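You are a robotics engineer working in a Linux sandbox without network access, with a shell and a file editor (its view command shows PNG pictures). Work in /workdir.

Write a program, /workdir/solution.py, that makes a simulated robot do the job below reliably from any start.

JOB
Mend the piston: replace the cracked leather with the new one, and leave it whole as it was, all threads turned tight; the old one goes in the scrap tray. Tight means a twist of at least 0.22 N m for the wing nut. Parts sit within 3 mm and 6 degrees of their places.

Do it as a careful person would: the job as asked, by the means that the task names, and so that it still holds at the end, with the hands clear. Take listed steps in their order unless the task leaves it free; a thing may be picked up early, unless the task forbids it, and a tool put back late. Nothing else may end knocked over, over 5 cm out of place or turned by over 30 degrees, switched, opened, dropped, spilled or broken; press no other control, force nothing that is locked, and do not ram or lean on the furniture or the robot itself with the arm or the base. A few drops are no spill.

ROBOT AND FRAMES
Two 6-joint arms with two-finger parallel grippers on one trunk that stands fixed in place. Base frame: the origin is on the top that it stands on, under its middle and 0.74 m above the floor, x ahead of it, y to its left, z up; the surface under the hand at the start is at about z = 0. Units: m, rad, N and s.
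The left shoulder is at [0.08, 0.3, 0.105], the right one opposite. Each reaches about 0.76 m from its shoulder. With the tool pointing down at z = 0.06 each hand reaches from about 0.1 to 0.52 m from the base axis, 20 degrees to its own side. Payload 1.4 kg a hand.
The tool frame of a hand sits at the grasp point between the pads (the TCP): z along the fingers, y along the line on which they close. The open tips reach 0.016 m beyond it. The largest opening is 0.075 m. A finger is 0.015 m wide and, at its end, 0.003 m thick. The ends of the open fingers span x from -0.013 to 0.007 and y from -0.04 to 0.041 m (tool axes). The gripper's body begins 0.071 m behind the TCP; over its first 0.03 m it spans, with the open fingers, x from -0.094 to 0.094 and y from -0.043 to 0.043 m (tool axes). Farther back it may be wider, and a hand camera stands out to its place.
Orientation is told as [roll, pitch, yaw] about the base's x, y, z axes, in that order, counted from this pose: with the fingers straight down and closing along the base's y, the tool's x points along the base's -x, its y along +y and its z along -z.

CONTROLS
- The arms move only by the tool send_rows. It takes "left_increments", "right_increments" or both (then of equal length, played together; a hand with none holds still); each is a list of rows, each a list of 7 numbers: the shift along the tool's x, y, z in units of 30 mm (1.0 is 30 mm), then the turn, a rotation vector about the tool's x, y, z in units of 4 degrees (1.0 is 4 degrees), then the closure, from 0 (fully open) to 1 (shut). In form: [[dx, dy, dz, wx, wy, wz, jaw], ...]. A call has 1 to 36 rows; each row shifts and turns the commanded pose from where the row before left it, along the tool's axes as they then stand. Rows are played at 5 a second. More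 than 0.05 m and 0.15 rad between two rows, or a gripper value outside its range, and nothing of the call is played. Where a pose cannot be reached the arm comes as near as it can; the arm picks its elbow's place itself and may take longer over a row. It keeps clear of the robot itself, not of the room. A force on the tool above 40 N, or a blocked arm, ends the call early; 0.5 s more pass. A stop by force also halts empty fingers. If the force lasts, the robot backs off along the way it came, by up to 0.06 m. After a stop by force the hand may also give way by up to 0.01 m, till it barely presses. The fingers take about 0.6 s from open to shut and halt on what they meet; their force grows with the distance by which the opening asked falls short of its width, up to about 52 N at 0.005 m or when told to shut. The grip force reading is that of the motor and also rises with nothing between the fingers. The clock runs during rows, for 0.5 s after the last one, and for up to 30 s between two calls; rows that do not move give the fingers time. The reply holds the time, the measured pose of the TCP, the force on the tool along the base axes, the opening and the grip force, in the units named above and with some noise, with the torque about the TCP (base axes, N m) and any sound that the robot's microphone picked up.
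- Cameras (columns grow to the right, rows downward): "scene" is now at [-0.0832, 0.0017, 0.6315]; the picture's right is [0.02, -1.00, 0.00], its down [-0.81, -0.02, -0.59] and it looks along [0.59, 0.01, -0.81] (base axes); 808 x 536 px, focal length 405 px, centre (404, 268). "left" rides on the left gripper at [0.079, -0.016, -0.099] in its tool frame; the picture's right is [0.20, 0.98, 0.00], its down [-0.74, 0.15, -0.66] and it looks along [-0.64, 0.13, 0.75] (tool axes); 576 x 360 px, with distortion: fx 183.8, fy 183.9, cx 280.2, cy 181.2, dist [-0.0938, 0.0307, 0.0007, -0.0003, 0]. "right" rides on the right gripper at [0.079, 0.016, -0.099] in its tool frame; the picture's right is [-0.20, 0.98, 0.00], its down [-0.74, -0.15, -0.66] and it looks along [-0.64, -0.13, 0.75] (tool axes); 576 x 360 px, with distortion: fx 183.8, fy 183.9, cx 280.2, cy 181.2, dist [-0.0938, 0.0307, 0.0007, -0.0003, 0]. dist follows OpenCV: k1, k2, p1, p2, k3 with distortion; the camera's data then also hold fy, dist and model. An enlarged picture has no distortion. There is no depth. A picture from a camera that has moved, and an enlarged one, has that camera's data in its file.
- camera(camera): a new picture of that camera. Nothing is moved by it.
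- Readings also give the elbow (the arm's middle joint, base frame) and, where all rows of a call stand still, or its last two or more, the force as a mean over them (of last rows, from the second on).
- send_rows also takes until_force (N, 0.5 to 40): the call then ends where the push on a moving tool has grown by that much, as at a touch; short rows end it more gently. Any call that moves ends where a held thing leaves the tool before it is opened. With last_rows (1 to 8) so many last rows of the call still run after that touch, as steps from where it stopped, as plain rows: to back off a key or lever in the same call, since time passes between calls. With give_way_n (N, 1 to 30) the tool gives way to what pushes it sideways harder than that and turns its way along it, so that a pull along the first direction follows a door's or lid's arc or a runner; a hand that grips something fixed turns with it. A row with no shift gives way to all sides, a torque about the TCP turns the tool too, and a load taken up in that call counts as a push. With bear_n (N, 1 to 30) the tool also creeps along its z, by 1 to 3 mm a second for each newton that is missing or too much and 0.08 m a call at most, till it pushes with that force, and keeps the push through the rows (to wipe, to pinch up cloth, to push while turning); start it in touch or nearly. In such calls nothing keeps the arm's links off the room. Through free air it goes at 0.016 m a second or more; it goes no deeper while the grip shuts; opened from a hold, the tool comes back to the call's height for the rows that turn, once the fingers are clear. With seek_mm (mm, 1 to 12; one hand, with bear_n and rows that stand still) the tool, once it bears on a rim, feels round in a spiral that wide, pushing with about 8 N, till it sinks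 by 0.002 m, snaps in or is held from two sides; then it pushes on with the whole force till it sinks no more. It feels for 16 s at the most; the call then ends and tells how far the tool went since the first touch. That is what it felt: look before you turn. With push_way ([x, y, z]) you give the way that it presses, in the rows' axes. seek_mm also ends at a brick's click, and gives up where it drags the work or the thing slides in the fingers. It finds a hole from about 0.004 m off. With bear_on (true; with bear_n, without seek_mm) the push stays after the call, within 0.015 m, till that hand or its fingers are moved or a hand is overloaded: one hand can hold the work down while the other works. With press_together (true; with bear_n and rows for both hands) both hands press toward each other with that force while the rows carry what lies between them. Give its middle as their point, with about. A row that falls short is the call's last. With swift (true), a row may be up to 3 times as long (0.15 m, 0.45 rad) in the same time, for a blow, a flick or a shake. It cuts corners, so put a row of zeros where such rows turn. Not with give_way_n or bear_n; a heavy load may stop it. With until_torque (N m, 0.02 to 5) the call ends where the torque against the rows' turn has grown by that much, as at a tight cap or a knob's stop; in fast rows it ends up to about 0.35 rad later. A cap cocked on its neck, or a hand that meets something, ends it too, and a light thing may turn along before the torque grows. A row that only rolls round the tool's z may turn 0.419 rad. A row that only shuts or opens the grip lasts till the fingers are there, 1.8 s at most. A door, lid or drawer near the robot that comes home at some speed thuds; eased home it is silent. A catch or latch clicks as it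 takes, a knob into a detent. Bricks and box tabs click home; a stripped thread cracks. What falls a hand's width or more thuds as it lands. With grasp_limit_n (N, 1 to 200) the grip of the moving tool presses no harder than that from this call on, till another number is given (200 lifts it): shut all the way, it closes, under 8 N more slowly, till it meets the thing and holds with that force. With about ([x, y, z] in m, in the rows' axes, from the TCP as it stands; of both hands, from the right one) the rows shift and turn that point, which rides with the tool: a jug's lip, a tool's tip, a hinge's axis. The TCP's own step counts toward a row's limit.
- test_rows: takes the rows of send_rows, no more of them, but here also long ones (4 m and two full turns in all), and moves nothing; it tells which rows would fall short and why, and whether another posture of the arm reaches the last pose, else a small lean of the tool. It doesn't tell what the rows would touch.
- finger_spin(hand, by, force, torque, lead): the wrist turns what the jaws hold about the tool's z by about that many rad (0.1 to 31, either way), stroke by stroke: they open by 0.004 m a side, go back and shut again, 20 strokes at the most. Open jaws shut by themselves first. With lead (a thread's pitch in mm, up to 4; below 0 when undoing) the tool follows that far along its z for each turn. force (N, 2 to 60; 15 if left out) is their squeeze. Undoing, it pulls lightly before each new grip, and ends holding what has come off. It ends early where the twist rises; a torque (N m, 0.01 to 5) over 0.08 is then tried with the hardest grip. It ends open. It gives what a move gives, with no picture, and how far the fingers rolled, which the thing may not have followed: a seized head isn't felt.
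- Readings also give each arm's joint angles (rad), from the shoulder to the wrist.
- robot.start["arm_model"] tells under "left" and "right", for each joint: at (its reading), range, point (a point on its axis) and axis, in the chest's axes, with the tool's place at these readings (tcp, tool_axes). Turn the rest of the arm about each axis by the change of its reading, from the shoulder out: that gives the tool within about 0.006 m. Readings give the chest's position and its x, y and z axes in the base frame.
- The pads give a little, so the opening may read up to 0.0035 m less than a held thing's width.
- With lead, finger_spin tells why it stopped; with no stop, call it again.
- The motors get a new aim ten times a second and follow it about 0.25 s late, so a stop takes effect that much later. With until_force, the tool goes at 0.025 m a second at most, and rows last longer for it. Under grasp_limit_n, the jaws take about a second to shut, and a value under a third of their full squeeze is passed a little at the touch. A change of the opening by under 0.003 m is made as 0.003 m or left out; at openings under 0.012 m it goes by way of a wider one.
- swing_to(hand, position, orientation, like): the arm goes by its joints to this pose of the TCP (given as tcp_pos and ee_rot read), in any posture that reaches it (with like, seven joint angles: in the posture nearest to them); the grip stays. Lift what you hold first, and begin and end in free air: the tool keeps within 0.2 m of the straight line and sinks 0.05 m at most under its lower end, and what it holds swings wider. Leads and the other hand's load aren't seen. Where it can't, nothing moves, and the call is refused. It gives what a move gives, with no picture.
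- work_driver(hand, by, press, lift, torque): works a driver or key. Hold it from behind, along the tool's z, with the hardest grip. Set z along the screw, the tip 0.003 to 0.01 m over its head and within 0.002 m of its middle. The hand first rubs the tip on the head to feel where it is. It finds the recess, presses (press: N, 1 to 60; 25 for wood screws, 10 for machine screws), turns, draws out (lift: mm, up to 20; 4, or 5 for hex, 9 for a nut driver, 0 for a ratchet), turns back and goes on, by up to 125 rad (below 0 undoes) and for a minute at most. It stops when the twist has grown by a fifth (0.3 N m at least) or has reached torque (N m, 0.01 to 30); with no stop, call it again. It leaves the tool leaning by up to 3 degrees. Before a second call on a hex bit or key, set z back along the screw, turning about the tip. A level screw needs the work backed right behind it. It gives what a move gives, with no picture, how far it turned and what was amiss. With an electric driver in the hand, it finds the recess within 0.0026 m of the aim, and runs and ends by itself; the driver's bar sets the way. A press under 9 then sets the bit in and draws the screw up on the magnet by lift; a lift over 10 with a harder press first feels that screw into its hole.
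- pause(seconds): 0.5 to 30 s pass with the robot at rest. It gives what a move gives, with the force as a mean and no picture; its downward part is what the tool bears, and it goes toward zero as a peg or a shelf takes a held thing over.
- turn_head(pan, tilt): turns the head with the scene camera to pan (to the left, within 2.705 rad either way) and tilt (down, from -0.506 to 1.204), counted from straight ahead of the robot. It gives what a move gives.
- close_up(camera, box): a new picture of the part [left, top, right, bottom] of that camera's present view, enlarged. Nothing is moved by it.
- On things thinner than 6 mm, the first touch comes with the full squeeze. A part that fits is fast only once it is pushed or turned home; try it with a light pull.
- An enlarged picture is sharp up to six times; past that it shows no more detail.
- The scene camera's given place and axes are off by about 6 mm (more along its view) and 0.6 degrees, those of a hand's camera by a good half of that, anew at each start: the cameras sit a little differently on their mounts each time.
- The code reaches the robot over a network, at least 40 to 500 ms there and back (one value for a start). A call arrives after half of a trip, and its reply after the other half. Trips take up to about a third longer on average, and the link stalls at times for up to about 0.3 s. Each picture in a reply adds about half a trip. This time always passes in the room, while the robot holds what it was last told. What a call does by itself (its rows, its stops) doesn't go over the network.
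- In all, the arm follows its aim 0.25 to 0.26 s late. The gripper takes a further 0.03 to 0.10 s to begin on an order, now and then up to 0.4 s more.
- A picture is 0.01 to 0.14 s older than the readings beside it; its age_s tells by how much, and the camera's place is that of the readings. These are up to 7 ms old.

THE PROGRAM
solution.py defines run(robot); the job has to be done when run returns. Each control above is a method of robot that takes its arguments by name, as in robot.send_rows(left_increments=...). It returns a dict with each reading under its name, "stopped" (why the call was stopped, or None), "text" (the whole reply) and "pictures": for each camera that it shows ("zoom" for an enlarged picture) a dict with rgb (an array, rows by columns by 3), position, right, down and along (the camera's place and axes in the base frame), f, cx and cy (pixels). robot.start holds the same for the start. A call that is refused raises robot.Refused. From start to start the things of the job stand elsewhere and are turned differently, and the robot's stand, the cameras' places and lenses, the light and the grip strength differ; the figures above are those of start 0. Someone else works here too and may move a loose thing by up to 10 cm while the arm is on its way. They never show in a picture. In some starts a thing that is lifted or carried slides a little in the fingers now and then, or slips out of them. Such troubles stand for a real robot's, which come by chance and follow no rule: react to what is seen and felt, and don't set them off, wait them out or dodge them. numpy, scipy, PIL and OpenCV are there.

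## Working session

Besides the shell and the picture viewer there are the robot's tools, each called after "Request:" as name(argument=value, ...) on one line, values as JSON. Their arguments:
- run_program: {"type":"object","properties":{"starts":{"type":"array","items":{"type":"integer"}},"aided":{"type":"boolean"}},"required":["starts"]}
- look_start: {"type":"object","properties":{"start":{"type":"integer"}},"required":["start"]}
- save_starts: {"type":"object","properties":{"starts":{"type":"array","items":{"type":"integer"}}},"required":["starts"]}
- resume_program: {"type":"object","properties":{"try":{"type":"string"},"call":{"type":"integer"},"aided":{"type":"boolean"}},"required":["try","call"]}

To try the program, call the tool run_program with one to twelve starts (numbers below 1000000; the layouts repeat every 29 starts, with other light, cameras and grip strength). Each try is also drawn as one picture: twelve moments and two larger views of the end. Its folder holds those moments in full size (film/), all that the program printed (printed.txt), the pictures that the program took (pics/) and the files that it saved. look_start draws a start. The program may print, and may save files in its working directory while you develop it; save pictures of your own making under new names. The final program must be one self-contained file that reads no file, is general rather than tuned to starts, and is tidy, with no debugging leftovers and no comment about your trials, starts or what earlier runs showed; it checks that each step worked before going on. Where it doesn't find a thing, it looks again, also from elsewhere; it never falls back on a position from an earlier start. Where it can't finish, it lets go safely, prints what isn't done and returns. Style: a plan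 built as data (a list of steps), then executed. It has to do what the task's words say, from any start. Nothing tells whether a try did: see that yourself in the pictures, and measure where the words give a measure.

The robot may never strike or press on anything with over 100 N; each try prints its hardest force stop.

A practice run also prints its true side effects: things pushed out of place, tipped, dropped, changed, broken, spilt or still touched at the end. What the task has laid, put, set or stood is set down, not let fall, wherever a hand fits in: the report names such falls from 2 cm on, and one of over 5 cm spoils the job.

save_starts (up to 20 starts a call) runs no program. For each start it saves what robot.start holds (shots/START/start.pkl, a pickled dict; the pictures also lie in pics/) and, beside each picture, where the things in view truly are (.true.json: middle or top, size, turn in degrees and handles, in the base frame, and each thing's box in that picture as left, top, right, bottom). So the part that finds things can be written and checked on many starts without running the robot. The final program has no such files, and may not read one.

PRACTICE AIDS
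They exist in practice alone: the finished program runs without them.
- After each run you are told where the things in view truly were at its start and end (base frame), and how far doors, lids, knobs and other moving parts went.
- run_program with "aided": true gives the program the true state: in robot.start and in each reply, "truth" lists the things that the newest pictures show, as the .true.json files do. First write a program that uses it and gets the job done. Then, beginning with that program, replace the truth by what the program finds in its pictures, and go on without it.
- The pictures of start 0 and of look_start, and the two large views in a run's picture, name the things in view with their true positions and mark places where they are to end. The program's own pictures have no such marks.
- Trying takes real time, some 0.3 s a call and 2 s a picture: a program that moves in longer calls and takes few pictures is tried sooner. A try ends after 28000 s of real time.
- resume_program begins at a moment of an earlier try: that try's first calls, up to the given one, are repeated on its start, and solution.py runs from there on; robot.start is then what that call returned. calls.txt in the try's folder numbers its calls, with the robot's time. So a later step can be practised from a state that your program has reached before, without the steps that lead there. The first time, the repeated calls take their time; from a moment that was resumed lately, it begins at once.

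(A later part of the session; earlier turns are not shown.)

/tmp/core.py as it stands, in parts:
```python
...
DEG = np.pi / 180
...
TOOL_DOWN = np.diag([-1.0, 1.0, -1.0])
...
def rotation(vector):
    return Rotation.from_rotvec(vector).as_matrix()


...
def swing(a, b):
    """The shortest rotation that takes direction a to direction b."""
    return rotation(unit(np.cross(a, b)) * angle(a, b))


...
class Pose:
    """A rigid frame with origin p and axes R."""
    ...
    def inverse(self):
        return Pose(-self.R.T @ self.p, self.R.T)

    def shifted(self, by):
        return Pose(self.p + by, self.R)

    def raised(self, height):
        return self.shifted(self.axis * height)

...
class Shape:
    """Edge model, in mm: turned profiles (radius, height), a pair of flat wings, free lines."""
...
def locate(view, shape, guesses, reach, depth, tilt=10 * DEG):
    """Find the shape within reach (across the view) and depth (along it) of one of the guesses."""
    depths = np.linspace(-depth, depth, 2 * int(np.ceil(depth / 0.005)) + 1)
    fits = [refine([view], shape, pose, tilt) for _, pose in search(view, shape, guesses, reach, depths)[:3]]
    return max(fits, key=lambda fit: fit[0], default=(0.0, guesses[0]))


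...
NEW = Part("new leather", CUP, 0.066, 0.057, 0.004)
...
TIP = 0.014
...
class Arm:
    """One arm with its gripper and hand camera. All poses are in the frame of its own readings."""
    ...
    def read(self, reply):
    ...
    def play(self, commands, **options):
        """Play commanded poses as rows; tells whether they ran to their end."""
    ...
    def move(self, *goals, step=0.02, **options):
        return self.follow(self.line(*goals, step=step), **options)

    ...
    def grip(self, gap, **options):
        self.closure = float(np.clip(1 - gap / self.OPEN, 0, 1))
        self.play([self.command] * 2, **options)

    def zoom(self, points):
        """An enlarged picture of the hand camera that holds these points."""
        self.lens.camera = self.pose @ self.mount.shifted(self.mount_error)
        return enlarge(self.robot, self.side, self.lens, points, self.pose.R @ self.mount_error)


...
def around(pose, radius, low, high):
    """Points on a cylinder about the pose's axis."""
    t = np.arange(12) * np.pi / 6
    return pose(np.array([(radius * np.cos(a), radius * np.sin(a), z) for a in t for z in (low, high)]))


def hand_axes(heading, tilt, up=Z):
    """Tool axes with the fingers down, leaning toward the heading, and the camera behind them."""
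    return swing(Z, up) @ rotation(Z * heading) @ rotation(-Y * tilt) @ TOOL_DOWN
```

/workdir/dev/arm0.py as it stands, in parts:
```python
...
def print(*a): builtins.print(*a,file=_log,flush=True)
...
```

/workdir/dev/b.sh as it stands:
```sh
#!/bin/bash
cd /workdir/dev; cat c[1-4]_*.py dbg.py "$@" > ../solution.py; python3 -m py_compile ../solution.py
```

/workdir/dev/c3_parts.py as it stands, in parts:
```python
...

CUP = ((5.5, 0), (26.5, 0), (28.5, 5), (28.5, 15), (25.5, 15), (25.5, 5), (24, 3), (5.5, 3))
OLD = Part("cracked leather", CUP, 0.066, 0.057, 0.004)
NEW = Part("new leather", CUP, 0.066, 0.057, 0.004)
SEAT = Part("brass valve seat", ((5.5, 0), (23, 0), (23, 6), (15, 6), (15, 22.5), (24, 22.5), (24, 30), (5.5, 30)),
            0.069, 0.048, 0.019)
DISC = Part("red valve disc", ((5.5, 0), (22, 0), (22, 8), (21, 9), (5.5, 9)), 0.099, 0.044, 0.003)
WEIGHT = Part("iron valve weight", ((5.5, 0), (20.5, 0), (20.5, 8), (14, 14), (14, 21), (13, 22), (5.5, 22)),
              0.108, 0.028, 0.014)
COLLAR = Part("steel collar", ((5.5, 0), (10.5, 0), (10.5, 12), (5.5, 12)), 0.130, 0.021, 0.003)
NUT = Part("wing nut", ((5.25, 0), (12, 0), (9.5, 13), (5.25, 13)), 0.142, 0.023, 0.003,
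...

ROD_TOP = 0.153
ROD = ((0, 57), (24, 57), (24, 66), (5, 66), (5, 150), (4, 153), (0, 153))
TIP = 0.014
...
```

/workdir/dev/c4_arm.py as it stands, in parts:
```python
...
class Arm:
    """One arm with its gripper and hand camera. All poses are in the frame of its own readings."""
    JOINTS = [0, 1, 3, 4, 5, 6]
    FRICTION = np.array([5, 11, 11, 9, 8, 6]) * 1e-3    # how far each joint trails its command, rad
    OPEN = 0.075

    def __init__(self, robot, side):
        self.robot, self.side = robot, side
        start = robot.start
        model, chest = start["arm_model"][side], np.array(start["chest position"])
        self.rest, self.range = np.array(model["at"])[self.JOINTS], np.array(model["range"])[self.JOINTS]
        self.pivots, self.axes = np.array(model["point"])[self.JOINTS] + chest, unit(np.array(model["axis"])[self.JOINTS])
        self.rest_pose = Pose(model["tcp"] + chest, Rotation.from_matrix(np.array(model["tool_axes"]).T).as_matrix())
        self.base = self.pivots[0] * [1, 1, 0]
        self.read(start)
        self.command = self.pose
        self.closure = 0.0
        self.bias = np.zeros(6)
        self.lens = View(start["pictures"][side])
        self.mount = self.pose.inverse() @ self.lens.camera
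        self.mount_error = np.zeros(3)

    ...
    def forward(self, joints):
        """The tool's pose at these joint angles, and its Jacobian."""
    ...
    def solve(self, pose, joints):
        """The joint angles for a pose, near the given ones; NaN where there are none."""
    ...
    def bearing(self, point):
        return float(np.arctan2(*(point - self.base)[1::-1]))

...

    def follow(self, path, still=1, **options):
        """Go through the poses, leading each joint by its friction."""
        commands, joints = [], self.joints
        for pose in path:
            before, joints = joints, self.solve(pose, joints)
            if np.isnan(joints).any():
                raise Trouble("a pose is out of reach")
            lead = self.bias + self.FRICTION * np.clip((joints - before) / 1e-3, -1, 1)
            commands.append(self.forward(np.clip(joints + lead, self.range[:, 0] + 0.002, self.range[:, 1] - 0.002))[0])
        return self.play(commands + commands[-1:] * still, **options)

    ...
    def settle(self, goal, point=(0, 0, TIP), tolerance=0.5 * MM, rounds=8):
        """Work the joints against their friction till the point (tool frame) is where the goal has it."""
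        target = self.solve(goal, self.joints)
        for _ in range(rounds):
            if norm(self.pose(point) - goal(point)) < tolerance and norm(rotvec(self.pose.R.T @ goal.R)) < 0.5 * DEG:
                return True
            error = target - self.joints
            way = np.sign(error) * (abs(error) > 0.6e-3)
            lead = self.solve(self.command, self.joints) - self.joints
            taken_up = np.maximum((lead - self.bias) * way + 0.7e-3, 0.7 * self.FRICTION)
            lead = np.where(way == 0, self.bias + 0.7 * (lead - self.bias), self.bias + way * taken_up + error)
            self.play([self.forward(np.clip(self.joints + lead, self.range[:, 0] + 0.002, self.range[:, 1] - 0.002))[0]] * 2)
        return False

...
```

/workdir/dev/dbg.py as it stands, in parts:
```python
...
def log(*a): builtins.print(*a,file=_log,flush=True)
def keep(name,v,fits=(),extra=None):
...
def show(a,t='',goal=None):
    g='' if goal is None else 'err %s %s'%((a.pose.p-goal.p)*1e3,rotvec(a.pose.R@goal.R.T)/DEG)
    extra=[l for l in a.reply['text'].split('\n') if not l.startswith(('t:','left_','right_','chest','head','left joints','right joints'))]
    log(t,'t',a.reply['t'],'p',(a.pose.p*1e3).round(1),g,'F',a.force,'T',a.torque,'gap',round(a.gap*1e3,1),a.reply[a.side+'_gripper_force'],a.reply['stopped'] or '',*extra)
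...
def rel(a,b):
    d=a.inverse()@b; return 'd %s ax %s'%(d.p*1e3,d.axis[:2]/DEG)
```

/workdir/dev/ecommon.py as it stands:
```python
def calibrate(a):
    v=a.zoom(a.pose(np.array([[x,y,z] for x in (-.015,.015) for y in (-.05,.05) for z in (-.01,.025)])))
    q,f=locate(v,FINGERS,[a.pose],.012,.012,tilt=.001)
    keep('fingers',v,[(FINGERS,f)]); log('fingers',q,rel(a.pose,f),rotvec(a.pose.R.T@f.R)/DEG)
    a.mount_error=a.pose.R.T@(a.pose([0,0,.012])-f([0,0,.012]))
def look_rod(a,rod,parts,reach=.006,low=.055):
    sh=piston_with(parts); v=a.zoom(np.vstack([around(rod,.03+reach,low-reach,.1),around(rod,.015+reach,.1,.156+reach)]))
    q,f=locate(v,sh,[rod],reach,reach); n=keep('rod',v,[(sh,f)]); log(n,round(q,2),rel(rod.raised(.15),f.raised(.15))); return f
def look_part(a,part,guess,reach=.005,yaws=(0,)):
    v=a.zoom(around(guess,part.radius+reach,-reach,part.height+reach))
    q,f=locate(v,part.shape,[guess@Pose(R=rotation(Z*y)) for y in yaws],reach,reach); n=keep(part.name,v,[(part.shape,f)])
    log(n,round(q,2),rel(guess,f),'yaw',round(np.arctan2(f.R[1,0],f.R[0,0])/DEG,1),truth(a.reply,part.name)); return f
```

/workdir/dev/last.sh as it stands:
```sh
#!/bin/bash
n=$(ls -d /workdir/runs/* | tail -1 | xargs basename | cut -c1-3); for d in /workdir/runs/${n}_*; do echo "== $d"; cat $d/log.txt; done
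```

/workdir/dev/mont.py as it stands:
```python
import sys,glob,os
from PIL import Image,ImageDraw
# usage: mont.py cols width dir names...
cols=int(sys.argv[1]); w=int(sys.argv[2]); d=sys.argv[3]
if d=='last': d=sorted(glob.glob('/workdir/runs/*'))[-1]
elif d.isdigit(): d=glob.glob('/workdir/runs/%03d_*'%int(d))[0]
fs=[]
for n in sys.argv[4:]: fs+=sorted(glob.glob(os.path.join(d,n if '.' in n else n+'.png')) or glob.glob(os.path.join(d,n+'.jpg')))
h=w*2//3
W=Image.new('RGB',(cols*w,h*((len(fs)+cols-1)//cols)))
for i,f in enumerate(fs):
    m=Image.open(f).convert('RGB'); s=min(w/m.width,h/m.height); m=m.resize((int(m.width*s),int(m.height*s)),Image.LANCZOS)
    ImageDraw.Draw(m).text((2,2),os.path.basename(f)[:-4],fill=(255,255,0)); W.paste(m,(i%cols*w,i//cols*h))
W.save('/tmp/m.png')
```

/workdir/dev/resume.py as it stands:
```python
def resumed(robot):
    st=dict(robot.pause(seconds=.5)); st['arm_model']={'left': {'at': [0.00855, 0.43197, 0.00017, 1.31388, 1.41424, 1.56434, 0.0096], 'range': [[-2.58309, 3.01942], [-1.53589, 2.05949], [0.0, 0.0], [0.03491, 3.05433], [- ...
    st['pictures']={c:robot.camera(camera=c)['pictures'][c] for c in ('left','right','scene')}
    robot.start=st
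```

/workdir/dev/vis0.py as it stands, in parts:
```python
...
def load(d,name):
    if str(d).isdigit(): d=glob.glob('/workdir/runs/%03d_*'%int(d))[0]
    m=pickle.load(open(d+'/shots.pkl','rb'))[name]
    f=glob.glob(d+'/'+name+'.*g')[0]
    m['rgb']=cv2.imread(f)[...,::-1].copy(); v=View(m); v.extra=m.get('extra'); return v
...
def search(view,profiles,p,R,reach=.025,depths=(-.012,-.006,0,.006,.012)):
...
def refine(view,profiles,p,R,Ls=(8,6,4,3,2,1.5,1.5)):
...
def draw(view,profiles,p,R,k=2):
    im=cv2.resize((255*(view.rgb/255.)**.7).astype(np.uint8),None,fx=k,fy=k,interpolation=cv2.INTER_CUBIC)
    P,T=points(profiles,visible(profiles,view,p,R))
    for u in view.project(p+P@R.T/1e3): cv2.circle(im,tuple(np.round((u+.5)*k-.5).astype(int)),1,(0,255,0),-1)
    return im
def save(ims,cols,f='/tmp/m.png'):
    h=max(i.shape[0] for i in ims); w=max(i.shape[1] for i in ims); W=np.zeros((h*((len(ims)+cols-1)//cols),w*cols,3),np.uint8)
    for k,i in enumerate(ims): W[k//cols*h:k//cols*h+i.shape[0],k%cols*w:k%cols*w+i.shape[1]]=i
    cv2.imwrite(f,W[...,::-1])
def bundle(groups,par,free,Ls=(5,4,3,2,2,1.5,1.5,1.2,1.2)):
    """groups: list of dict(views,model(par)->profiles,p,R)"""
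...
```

View /tmp/m.png

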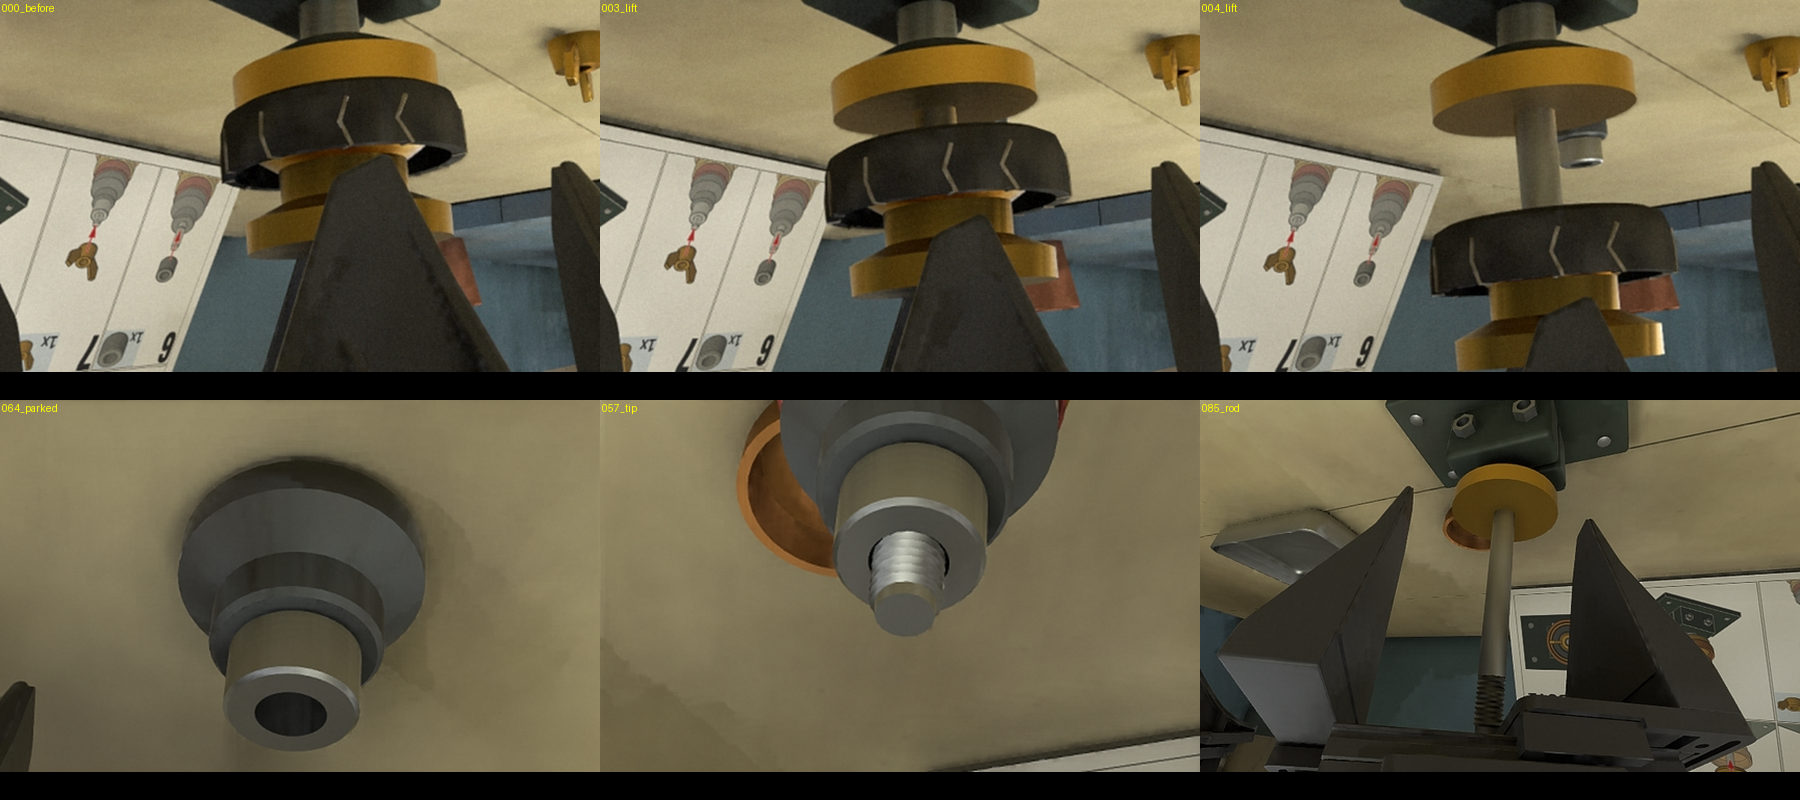

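```bash
cd /workdir/dev; cat > g6.py <<'E'
from vis0 import *
np.set_printoptions(precision=2,suppress=True,linewidth=150)
par=dict(fz=57,fr=24,rr=4.9,tz0=133,tr=5,tz1=150,pr=4,top=153,
 lr0=26,lz1=5,lr1=28,lr2=28.5,lri=25.5,lb=3,lrb=23.5,lh=5.5,sr0=23,sz0=9,sz0b=14,sn=15,sz1b=21,sz1=24,sh=5.5,dr=22,dh=5.5,dc=.3,
 wr=20.5,wz0=8,wr1=14,wz1=14,wc=1,cc=.8,ch=5.5)
class O: pass
def o(q):
    x=O(); x.__dict__.update(q); return x
def up(p,z): return [(r,h+z) for r,h in p]
def rod(q): q=o(q); return [[(0,q.fz),(24,q.fz),(24,66),(q.rr,66),(q.rr,q.tz0),(q.tr,q.tz1),(q.pr,q.tz1),(q.pr,q.top),(0,q.top)]]
def cup(q): q=o(q); return [(q.lh,0),(q.lr0,0),(q.lr1,q.lz1),(q.lr2,15),(q.lri,15),(q.lrb,q.lb),(q.lh,q.lb)]
def seat(q): q=o(q); return [(q.sh,0),(q.sr0,0),(q.sr0,q.sz0),(q.sn,q.sz0b),(q.sn,q.sz1b),(24,q.sz1),(24,30),(q.sh,30)]
def disc(q): q=o(q); return [(q.dh,0),(q.dr,0),(q.dr,9),(q.dh,9)]
def weight(q): q=o(q); return [(5.5,0),(q.wr,0),(q.wr,q.wz0),(q.wr1,q.wz1),(q.wr1,22-q.wc),(q.wr1-q.wc,22),(5.5,22)]
def collar(q): q=o(q); return [(q.ch,0),(10.5,0),(10.5,12-q.cc),(10.5-q.cc,12),(q.ch,12)]
M=dict(rod=rod,rs=lambda q:rod(q)+[up(cup(q),66),up(seat(q),69)],rd=lambda q:rod(q)+[up(cup(q),66),up(seat(q),69),up(disc(q),99)],
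 rc=lambda q:rod(q)+[up(cup(q),66),up(seat(q),69),up(disc(q),99),up(weight(q),108),up(collar(q),130)],
 sl=lambda q:[up(cup(q),-3),seat(q)],d=lambda q:[disc(q)],wc=lambda q:[weight(q),up(collar(q),22)],cup=lambda q:[cup(q)])
S=pickle.load(open('/workdir/runs/012_start0/shots.pkl','rb'))
def pose(n): return S[n]['poses'][0]
G=[]
def add(m,names,pn,run=12,srch=0,p=None):
    vs=[load(run,n) for n in names]; p,R=pose(pn) if p is None else (np.array(p),np.eye(3))
    if srch: sc,p=search(vs[0],M[m](par),p,R,reach=srch,depths=np.arange(-srch,srch+.001,.004))
    p,R,q=refine(vs[0],M[m](par),p,R); print(names,round(q,2)); G.append(dict(views=vs,model=M[m],p=p,R=R))
add('rod',['083_rod','084_tip'],'074_rod',srch=.005)
add('rs',['074_rod','075_tip'],'074_rod')
add('rd',['065_rod','066_tip'],'065_rod')
add('rc',['056_rod','057_tip'],'056_rod')
add('sl',['082_parked'],'081_brass_valve_seat',srch=.01)
add('sl',['077_brass_valve_seat'],'077_brass_valve_seat',srch=.004)
add('d',['073_parked'],'072_red_valve_disc',srch=.01)
add('wc',['064_parked'],'063_iron_valve_weight',srch=.01)
add('cup',['084_tip'],None,srch=.02,p=[.374,.094,0])
add('sl',['004_lift'],None,run=13,srch=.02,p=[.29,.15,.099])
add('rs',['000_before'],None,run=13,srch=.02,p=[.29,.15,0])
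bundle(G,par,[k for k in par if k not in('dr',)],(6,5,4,3,2,2,1.5,1.5))
print({k:round(float(v),2) for k,v in par.items()})
save([draw(g['views'][-1],g['model'](par),g['p'],g['R'],.8) for g in G]+[draw(G[0]['views'][0],rod(par),G[0]['p'],G[0]['R'],.8)],3)
E
time python3 g6.py
```

```text
['083_rod', '084_tip'] 0.86
['074_rod', '075_tip'] 0.8
['065_rod', '066_tip'] 0.76
['056_rod', '057_tip'] 0.75
['082_parked'] 0.62
['077_brass_valve_seat'] 0.52
['073_parked'] 0.66
['064_parked'] 0.81
['084_tip'] 0.56
['004_lift'] 0.33
['000_before'] 0.34
{'fz': 57.52, 'fr': 24.0, 'rr': 4.95, 'tz0': 134.79, 'tr': 5.02, 'tz1': 149.02, 'pr': 3.96, 'top': 151.71, 'lr0': 25.88, 'lz1': 3.14, 'lr1': 27.67, 'lr2': 28.61, 'lri': 25.46, 'lb': 3.8, 'lrb': 22.7, 'lh': 5.55, 'sr0': 22.47, 'sz0': 6.17, 'sz0b': 14.33, 'sn': 15.27, 'sz1b': 21.7, 'sz1': 23.02, 'sh': 5.49, 'dr': 22.0, 'dh': 5.47, 'dc': 0.3, 'wr': 20.54, 'wz0': 7.91, 'wr1': 14.0, 'wz1': 13.96, 'wc': 1.02, 'cc': 0.72, 'ch': 5.52}
real	0m26.538s
user	0m34.715s
sys	0m0.456s
```

View /tmp/m.png

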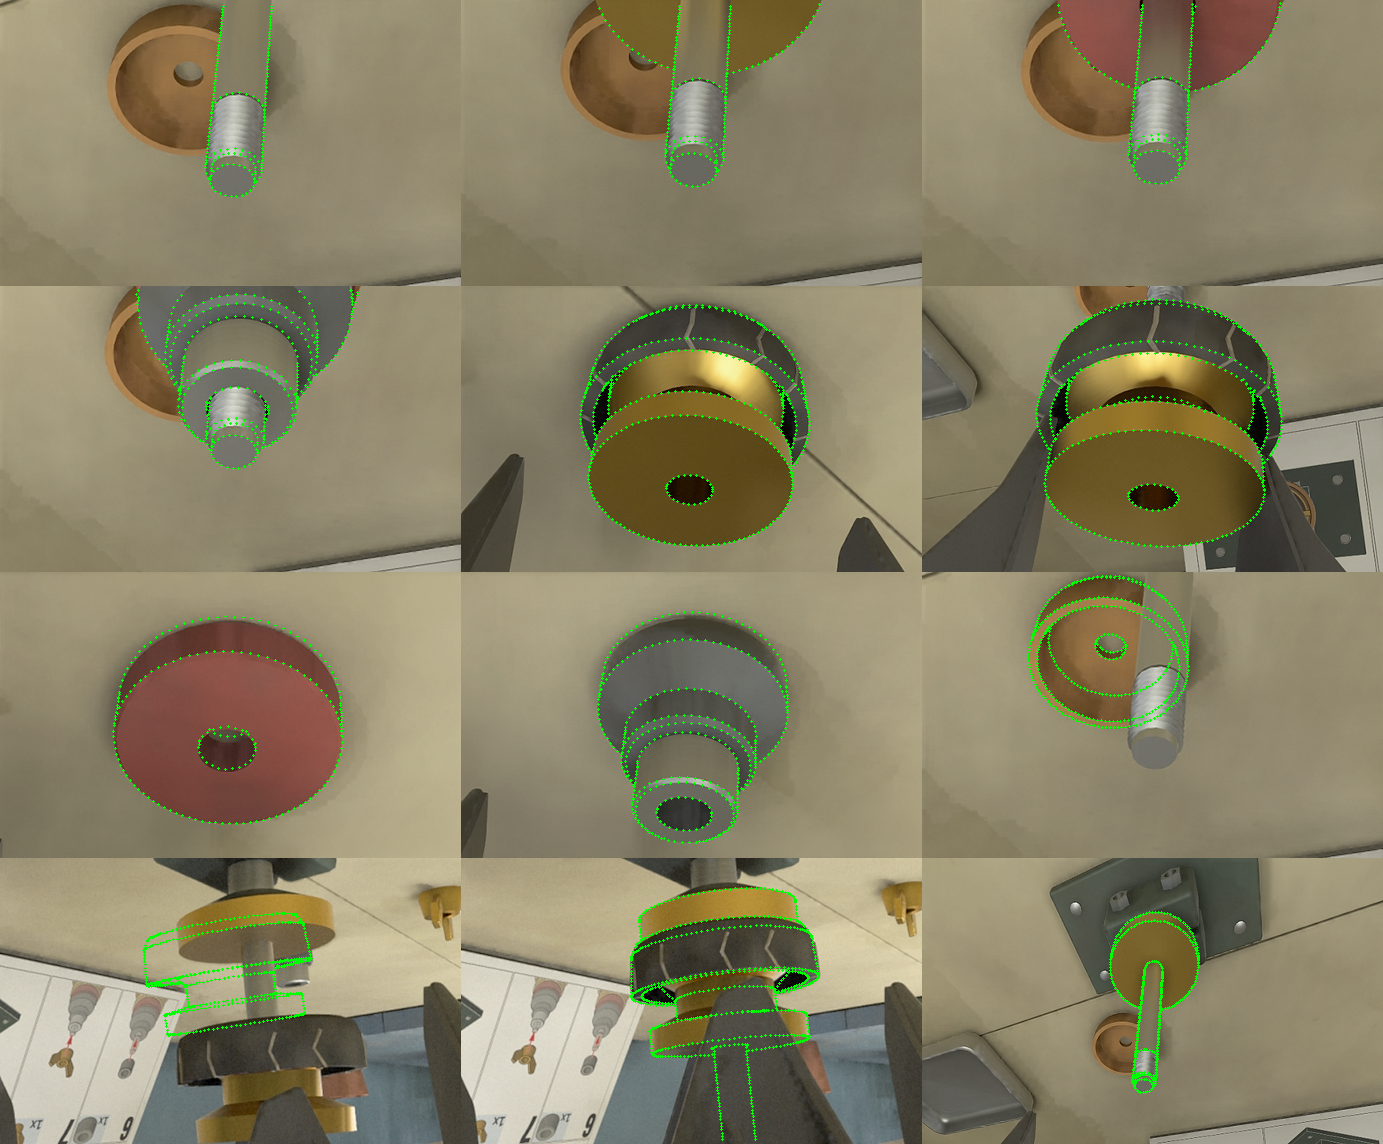

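```bash
cd /workdir/dev; python3 - <<'E'
s=open('c3_parts.py').read()
s=s.replace("CUP = ((5.5, 0), (26.5, 0), (28.5, 5), (28.5, 15), (25.5, 15), (25.5, 5), (24, 3), (5.5, 3))","CUP = ((5.5, 0), (25.9, 0), (27.7, 3), (28.5, 15), (25.5, 15), (23, 3), (5.5, 3))")
s=s.replace("((5.5, 0), (23, 0), (23, 6), (15, 6), (15, 22.5), (24, 22.5), (24, 30), (5.5, 30))","((5.5, 0), (22.5, 0), (22.5, 6), (15, 14), (15, 21), (24, 23), (24, 30), (5.5, 30))")
s=s.replace("((5.5, 0), (22, 0), (22, 8), (21, 9), (5.5, 9))","((5.5, 0), (22, 0), (22, 9), (5.5, 9))")
s=s.replace("((5.5, 0), (10.5, 0), (10.5, 12), (5.5, 12))","((5.5, 0), (10.5, 0), (10.5, 11.3), (9.8, 12), (5.5, 12))")
s=s.replace("ROD_TOP = 0.153","ROD_TOP = 0.152").replace("ROD = ((0, 57), (24, 57), (24, 66), (5, 66), (5, 150), (4, 153), (0, 153))","ROD = ((0, 57.5), (24, 57.5), (24, 66), (5, 66), (5, 135), (5, 148.5), (4, 149), (4, 152), (0, 152))")
open('c3_parts.py','w').write(s)
E
cat > e8.py <<'E'
def run(robot):
    resumed(robot)
    a=Arm(robot,'left'); a.mount_error=np.array([-.0035,-.0007,.0015]); a.closure=1; b=Arm(robot,'right')
    def t(): log([(x['name'][:5],x['centre'],x['yaw'],x['tilt']) for x in robot.camera(camera='scene')['truth'] if x['name'] in (SEAT.name,OLD.name)])
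    both=Shape([SEAT.profile,np.array(CUP)-[0,3]])
    def look(arm,shape,guess,reach,name):
        v=arm.zoom(around(guess,.03+reach,-reach,.03+reach)); q,f=locate(v,shape,[guess],reach,reach); n=keep(name,v,[(shape,f)]); log(n,round(q,2),rel(guess,f)); return f
    held=Pose([.005,.0007,.0317],TOOL_DOWN@rotation(Y*19*DEG))
    f=look(a,both,a.pose@held,.005,'held'); held=a.pose.inverse()@f
    b.move(Pose([.3,-.3,.15],hand_axes(0,0))); calibrate(b)
    C=np.array([.32,0,.19])
    def F(up): return np.array([X,np.cross(up,X),up]).T
    g=Pose(C,F(Y)@hand_axes(0,20*DEG)); g=g.shifted(C-(g@held).p)
    a.move(a.pose.shifted(Z*.015),g); show(a,'present',g)
    f=look(a,both,a.pose@held,.005,'held'); held=a.pose.inverse()@f; t()
    def hb(f,z):
        R=swing(-Y,-f.axis)@F(-Y)@hand_axes(0,20*DEG); return Pose(f([0,0,z])-R@[.0015,0,.013],R)
    b.move(hb(f,-.1),hb(f,-.05)); show(b,'b near')
    fb=look(b,both,f,.03,'bview')
    b.move(hb(fb,-.012)); fb=look(b,both,fb,.006,'bview')
    b.move(hb(fb,.008),step=.005); show(b,'b at',hb(fb,.008)); fb=look(b,both,fb,.004,'bview'); log(rel(hb(fb,.008),b.pose))
    b.grip(0,grasp_limit_n=15); show(b,'b grip'); fb=look(b,both,fb,.004,'bview')
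    for i in range(8):
        b.move(b.pose.shifted(-fb.axis*.002)) if i==0 else b.play([b.command.shifted(-fb.axis*.004)]*3)
        a.read(b.reply); show(b,'pull'); show(a,'   a')
        keep('a',a.zoom(around(f,.035,-.03,.03)))
    keep('b',b.zoom(around(fb,.035,-.03,.03)))
    t()
E
./b.sh resume.py e8.py
```

```text
(no output)
```

Request:
resume_program(try="012_start0", call=254, aided=true)

```text
start 0: the program crashed; ended at 562 s after 6 calls; force stops 0; side effects: wj valve seat is still touched; picture: runs/014_start0/film.png
truly, at the start (base frame, m): new leather middle [0.374, 0.094, 0.008], turned -98.0 degrees; brass valve seat middle [0.29, 0.15, 0.084], turned -90.0 degrees; red valve disc middle [0.29, 0.15, 0.104], turned -90.0 degrees; iron valve weight middle [0.29, 0.15, 0.119], turned -90.0 degrees; steel collar middle [0.29, 0.15, 0.136], turned -90.0 degrees; wing nut middle [0.29, 0.15, 0.154], turned -90.0 degrees; cracked leather middle [0.29, 0.15, 0.073], turned -90.0 degrees; scrap top [0.37, -0.1, 0.004], turned -90.0 degrees; piston leaflet middle [0.614, 0.278, 0.133], turned -91.0 degrees; scrap tray middle [0.37, -0.1, 0.012], turned -90.0 degrees; seedling pot middle [0.65, -0.44, 0.043], turned 0.0 degrees
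truly, at the end (base frame, m): new leather middle [0.374, 0.094, 0.008], turned -98.0 degrees; brass valve seat middle [0.295, 0.148, 0.187], turned -90.0 degrees; red valve disc middle [0.251, 0.462, 0.005], turned -18.0 degrees; iron valve weight middle [0.382, 0.39, 0.011], turned -42.0 degrees; steel collar middle [0.382, 0.39, 0.028], turned -41.0 degrees; wing nut middle [0.285, 0.382, 0.012], turned 86.0 degrees; cracked leather middle [0.295, 0.148, 0.176], turned -90.0 degrees; scrap top [0.37, -0.1, 0.004], turned -90.0 degrees; scrap tray middle [0.37, -0.1, 0.012], turned -90.0 degrees; piston leaflet middle [0.614, 0.278, 0.133], turned -91.0 degrees; seedling pot middle [0.65, -0.44, 0.043], turned 0.0 degrees
Traceback (most recent call last):
  File "solution.py", line 528, in run
    b.move(Pose([.3,-.3,.15],hand_axes(0,0))); calibrate(b)
                                               ^^^^^^^^^
NameError: name 'calibrate' is not defined
```

```bash
cd /workdir/dev; ./b.sh ecommon.py resume.py e8.py
```

```text
(no output)
```

Request:
resume_program(try="012_start0", call=254, aided=true)

```text
start 0: the program ran to its end; ended at 602 s after 36 calls; force stops 0; side effects: wj worn is still touched; wj valve seat is still touched; picture: runs/015_start0/film.png
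truly, at the start (base frame, m): new leather middle [0.374, 0.094, 0.008], turned -98.0 degrees; brass valve seat middle [0.29, 0.15, 0.084], turned -90.0 degrees; red valve disc middle [0.29, 0.15, 0.104], turned -90.0 degrees; iron valve weight middle [0.29, 0.15, 0.119], turned -90.0 degrees; steel collar middle [0.29, 0.15, 0.136], turned -90.0 degrees; wing nut middle [0.29, 0.15, 0.154], turned -90.0 degrees; cracked leather middle [0.29, 0.15, 0.073], turned -90.0 degrees; scrap top [0.37, -0.1, 0.004], turned -90.0 degrees; piston leaflet middle [0.614, 0.278, 0.133], turned -91.0 degrees; scrap tray middle [0.37, -0.1, 0.012], turned -90.0 degrees; seedling pot middle [0.65, -0.44, 0.043], turned 0.0 degrees
truly, at the end (base frame, m): new leather middle [0.374, 0.094, 0.008], turned -98.0 degrees; brass valve seat middle [0.305, 0.004, 0.195], turned 15.0 degrees; red valve disc middle [0.251, 0.462, 0.005], turned -18.0 degrees; iron valve weight middle [0.382, 0.39, 0.011], turned -42.0 degrees; steel collar middle [0.382, 0.39, 0.028], turned -41.0 degrees; wing nut middle [0.285, 0.382, 0.012], turned 86.0 degrees; cracked leather middle [0.309, -0.032, 0.189], turned -6.0 degrees; scrap top [0.37, -0.1, 0.004], turned -90.0 degrees; scrap tray middle [0.37, -0.1, 0.012], turned -90.0 degrees; piston leaflet middle [0.614, 0.278, 0.133], turned -91.0 degrees
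```

```bash
cd /workdir/dev; ./last.sh | cut -c1-220; python3 mont.py 4 450 last 'o00[0-6]*.jpg' 007_a 009_a 011_a 014_a 015_b
```

```text
== /workdir/runs/015_start0
000_held 0.68 d [-2.15 -0.49  1.22] ax [0.89 0.18]
fingers 0.8603925380828606 d [-1.54  4.63 -4.45] ax [ 0. -0.] [ 0.    0.   -0.31]
present t 568.5 p [316.7  29.2 183.3] err [ 0.67 -1.12 -6.91] [0.78 1.99 0.09] F [-1.   0.8 -0.3] T [0.07 0.05 0.01] gap 46.8 26.3 
002_held 0.67 d [-0.87  2.51 -1.46] ax [ 0.   -0.12]
[('brass', [0.311, 0.01, 0.19], 2.0, 90), ('crack', [0.311, -0.001, 0.19], 2.0, 90)]
b near t 575.7 p [317.2 -66.1 178.5]  F [-1.2 -1.8  0.2] T [ 0.01 -0.05  0.05] gap 74.9 0.0 
003_bview 0.75 d [-16.26 -20.9   -6.05] ax [-1.74 -0.88]
004_bview 0.67 d [-0.93  0.17  0.95] ax [-0.43 -0.53]
b at t 580.7 p [300.8 -13.3 199.8] err [ 0.36 -0.46 -1.32] [-0.26  0.18 -0.2 ] F [-2.4 -1.2  0.1] T [-0.08  0.04  0.01] gap 74.9 0.1 
005_bview 0.67 d [-0.35  0.64  0.09] ax [ 0.14 -0.49]
d [-0.9  -0.63 -0.34] ax [-0.05 -0.76]
b grip t 584.8 p [301.6 -12.5 199.4]  F [-0.9 -1.5  0.4] T [0.01 0.01 0.01] gap 49.9 19.3 
006_bview 0.5 d [-0.17 -0.72 -0.36] ax [ 0.03 -0.17]
pull t 587.1 p [300.7 -15.3 199.5]  F [1.  1.1 0.5] T [-0.02  0.   -0.04] gap 47.5 13.8 
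   a t 587.1 p [315.6  28.6 183.3]  F [-0.9 -0.3 -0.5] T [0.05 0.05 0.04] gap 46.8 26.6 
pull t 589.0 p [299.6 -18.1 200.3]  F [0.7 1.1 0.4] T [ 0.    0.03 -0.03] gap 47.0 14.5 
   a t 589.0 p [315.   28.7 183.1]  F [-0.7  0.  -2.7] T [0.08 0.03 0.01] gap 47.0 27.0 
pull t 590.9 p [299.1 -20.8 201.6]  F [ 1.7  2.6 -0.5] T [-0.05 -0.03 -0.01] gap 46.8 14.1 
   a t 590.9 p [314.   28.  183.9]  F [ 0.4 -0.7 -0.1] T [0.13 0.05 0.05] gap 47.0 26.7 
pull t 592.7 p [298.9 -24.7 201.6]  F [ 0.5  3.2 -0.7] T [ 0.2  -0.02  0.  ] gap 46.6 14.3 
   a t 592.7 p [313.2  27.  183.1]  F [-0.2 -1.9 -0.2] T [-0.14  0.04 -0.02] gap 47.0 27.8 
pull t 595.4 p [300.2 -32.5 198.4]  F [0.1 2.2 0. ] T [-0.07  0.02  0.01] gap 31.0 9.2 
   a t 595.4 p [312.6  26.7 184.9]  F [-0.4 -1.2 -0.2] T [-0.01  0.02 -0.04] gap 47.0 27.0 
pull t 597.3 p [301.  -35.3 198.6]  F [1.2 0.  0.7] T [-0.03  0.03 -0.02] gap 30.0 11.0 
   a t 597.3 p [312.7  26.8 185.2]  F [-0.7 -0.6 -2.1] T [0.02 0.01 0.01] gap 47.0 26.8 
pull t 599.2 p [300.8 -39.  199. ]  F [ 1.1  1.  -0.8] T [ 0.05  0.01 -0.04] gap 30.0 11.5 
   a t 599.2 p [312.7  26.9 185.1]  F [ 0.  -0.2 -0.2] T [ 0.05 -0.01 -0.01] gap 47.0 26.6 
pull t 601.0 p [302.  -43.7 199.5]  F [ 1.1  0.3 -0.5] T [ 0.01 -0.02  0.01] gap 30.0 10.8 
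   a t 601.0 p [312.7  26.9 185. ]  F [-0.4  0.  -1.6] T [ 0.02 -0.03 -0.02] gap 47.0 27.5 
[('brass', [0.305, 0.004, 0.195], 15.0, 99), ('crack', [0.309, -0.032, 0.189], -6.0, 84)]
```

View /tmp/m.png

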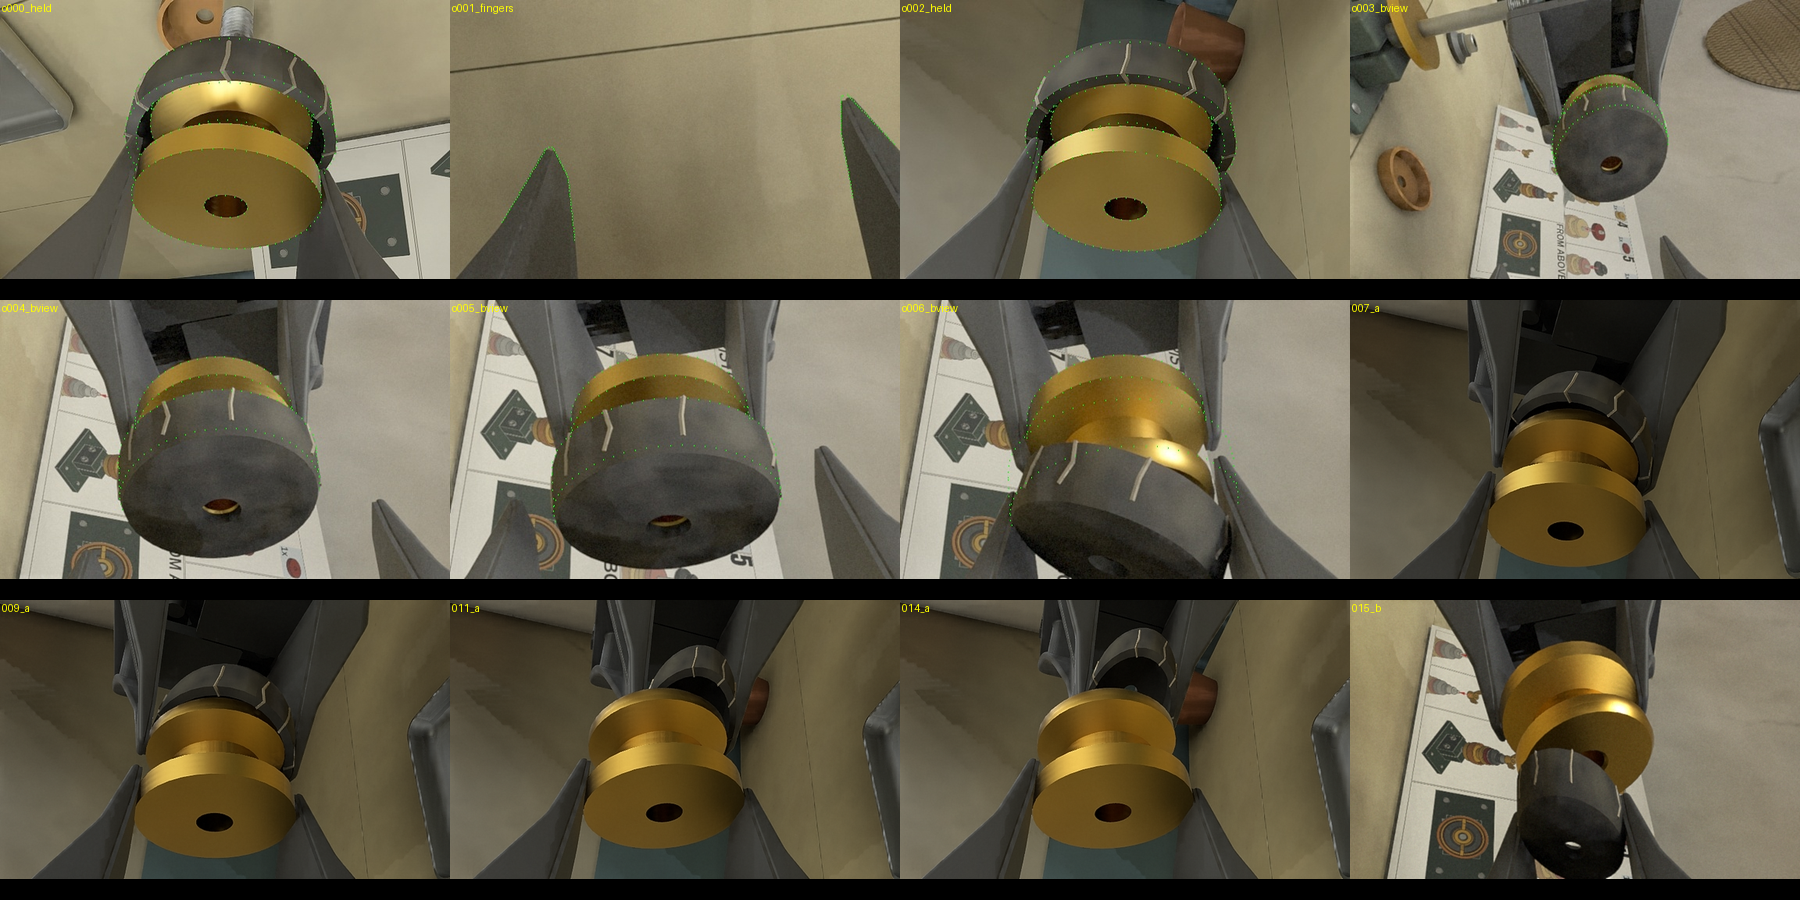

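```bash
cd /workdir/dev; python3 - <<'E'
s=open('c4_arm.py').read()
s=s.replace("""    OPEN = 0.075
""","""    STIFFNESS = np.array([80, 80, 80, 10, 10, 10])      # N m per rad
    OPEN = 0.075
""")
s=s.replace("        self.bias = np.zeros(6)\n","        self.load = 0.0\n")
s=s.replace("""            lead = self.bias + self.FRICTION * np.clip((joints - before) / 1e-3, -1, 1)
""","""            lead = self.sag(joints) + self.FRICTION * np.clip((joints - before) / 1e-3, -1, 1)
""")
s=s.replace("""    def follow(self""","""    def sag(self, joints):
        \"\"\"The lead that the joints need to bear the load.\"\"\"
        pose, jacobian = self.forward(joints)
        return jacobian.T @ np.r_[Z, np.cross(pose.axis * TIP, Z)] * self.load / self.STIFFNESS

    def follow(self""")
s=s.replace("""        target = self.solve(goal, self.joints)
        for _ in range(rounds):""","""        target = self.solve(goal, self.joints)
        self.bias = self.sag(target)
        for _ in range(rounds):""")
open('c4_arm.py','w').write(s)
E
cat >> ecommon.py <<'E'
def look(arm,shape,guess,reach,name,r=.03,lo=0,hi=.03,covers=(),tilt=10*DEG):
    v=arm.zoom(around(guess,r+reach,lo-reach,hi+reach)); v.covers=list(covers); q,f=locate(v,shape,[guess],reach,reach,tilt); n=keep(name,v,[(shape,f)]); log(n,round(q,2),rel(guess,f)); return f
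def jerr(a,g): return ((a.joints-a.solve(g,a.joints))*1e3).round(1)
def tr(robot,*names): log([(x['name'][:5],x['centre'],x['yaw'],x['tilt']) for x in robot.camera(camera='scene')['truth'] if x['name'] in [n.name for n in names]])
E
cat > e9.py <<'E'
def run(robot):
    resumed(robot)
    a=Arm(robot,'left'); a.mount_error=np.array([-.0035,-.0007,.0015]); a.closure=1; b=Arm(robot,'right'); a.load=3
    both=Shape([SEAT.profile,np.array(CUP)-[0,3]])
    held=Pose([.005,.0007,.0317],TOOL_DOWN@rotation(Y*19*DEG))
    f=look(a,both,a.pose@held,.005,'held'); held=a.pose.inverse()@f
    b.move(Pose([.3,-.3,.15],hand_axes(0,0))); calibrate(b); log(b.mount_error)
    C=np.array([.32,0,.19])
    def F(up): return np.array([X,np.cross(up,X),up]).T
    g=Pose(C,F(Y)@hand_axes(0,20*DEG)); g=g.shifted(C-(g@held).p)
    a.move(a.pose.shifted(Z*.015),g); show(a,'present',g); log(jerr(a,g),a.sag(a.joints)*1e3)
    f=look(a,both,a.pose@held,.005,'held'); held=a.pose.inverse()@f
    def hb(f,z):
        R=swing(-Y,-f.axis)@F(-Y)@hand_axes(0,20*DEG); return Pose(f([0,0,z])-R@[.0015,0,.013],R)
    b.move(hb(f,-.1),hb(f,-.05)); show(b,'b near')
    fb=look(b,both,f,.03,'bview')
    b.move(hb(fb,-.012)); fb=look(b,both,fb,.006,'bview')
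    b.move(hb(fb,.010),step=.005); show(b,'b at',hb(fb,.010)); fb=look(b,both,fb,.004,'bview'); log(rel(hb(fb,.010),b.pose))
    b.grip(.053); show(b,'b grip'); look(b,both,fb,.004,'bview')
    g=b.pose
    for d in (.005,.012,.04):
        b.move(g.shifted(-fb.axis*d),step=.002)
        a.read(b.reply); show(b,'pull'); show(a,'   a')
        l=look(b,OLD.shape,fb.raised(-.003-d),.006,'leather',hi=.02)
    hl=b.pose.inverse()@l; log(rel(b.pose,l))
    f=look(a,SEAT.shape,a.pose@held,.005,'held'); held=a.pose.inverse()@f
    tr(robot,SEAT,OLD)
    T=np.array([.37,-.1,.004]); g=Pose(T+Z*.012,hand_axes(b.bearing(T),20*DEG))
    b.move(g.shifted(Z*.1),g.shifted(Z*.03)); look(b,OLD.shape,b.pose@hl,.006,'leather',hi=.02)
    b.move(g.shifted(-Z*.02),step=.003,until_force=3); show(b,'touch'); look(b,OLD.shape,b.pose@hl,.006,'leather',hi=.02)
    b.grip(.075); b.move(b.pose.shifted(Z*.08),Pose([.3,-.3,.15],hand_axes(0,0)))
    S=np.array([.35,.49,0]); g=Pose(S+Z*.031,hand_axes(a.bearing(S),20*DEG))
    a.move(Pose([.32,.15,.23],a.pose.R),g.shifted(Z*.12),g.shifted(Z*.02)); show(a,'over',g.shifted(Z*.02)); log(jerr(a,g.shifted(Z*.02)),a.sag(a.joints)*1e3)
    f=look(a,SEAT.shape,a.pose@held,.005,'held'); a.load=0
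    a.move(g.shifted(-Z*.03),step=.003,until_force=4); show(a,'touch'); a.grip(.075); a.move(a.pose.shifted(Z*.05))
    look(a,SEAT.shape,Pose(S),.02,'parked')
    a.move(Pose([.3,.3,.21],hand_axes(0,20*DEG)))
    tr(robot,SEAT,OLD,NEW)
E
./b.sh ecommon.py resume.py e9.py
```

```text
(no output)
```

Request:
resume_program(try="012_start0", call=254, aided=true)

```text
start 0: the program ran to its end; ended at 629 s after 40 calls; force stops 0; side effects: none; picture: runs/016_start0/film.png
truly, at the start (base frame, m): new leather middle [0.374, 0.094, 0.008], turned -98.0 degrees; brass valve seat middle [0.29, 0.15, 0.084], turned -90.0 degrees; red valve disc middle [0.29, 0.15, 0.104], turned -90.0 degrees; iron valve weight middle [0.29, 0.15, 0.119], turned -90.0 degrees; steel collar middle [0.29, 0.15, 0.136], turned -90.0 degrees; wing nut middle [0.29, 0.15, 0.154], turned -90.0 degrees; cracked leather middle [0.29, 0.15, 0.073], turned -90.0 degrees; scrap top [0.37, -0.1, 0.004], turned -90.0 degrees; piston leaflet middle [0.614, 0.278, 0.133], turned -91.0 degrees; scrap tray middle [0.37, -0.1, 0.012], turned -90.0 degrees; seedling pot middle [0.65, -0.44, 0.043], turned 0.0 degrees
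truly, at the end (base frame, m): new leather middle [0.374, 0.094, 0.008], turned -98.0 degrees; brass valve seat middle [0.339, 0.496, 0.015], turned -23.0 degrees; red valve disc middle [0.251, 0.462, 0.005], turned -18.0 degrees; iron valve weight middle [0.382, 0.39, 0.011], turned -42.0 degrees; steel collar middle [0.382, 0.39, 0.028], turned -41.0 degrees; wing nut middle [0.285, 0.382, 0.012], turned 86.0 degrees; cracked leather middle [0.369, -0.099, 0.012], turned 89.0 degrees; scrap top [0.366, -0.094, 0.004], turned -90.0 degrees; scrap tray middle [0.366, -0.094, 0.012], turned -90.0 degrees; piston leaflet middle [0.614, 0.278, 0.133], turned -91.0 degrees; seedling pot middle [0.65, -0.44, 0.043], turned 0.0 degrees
```

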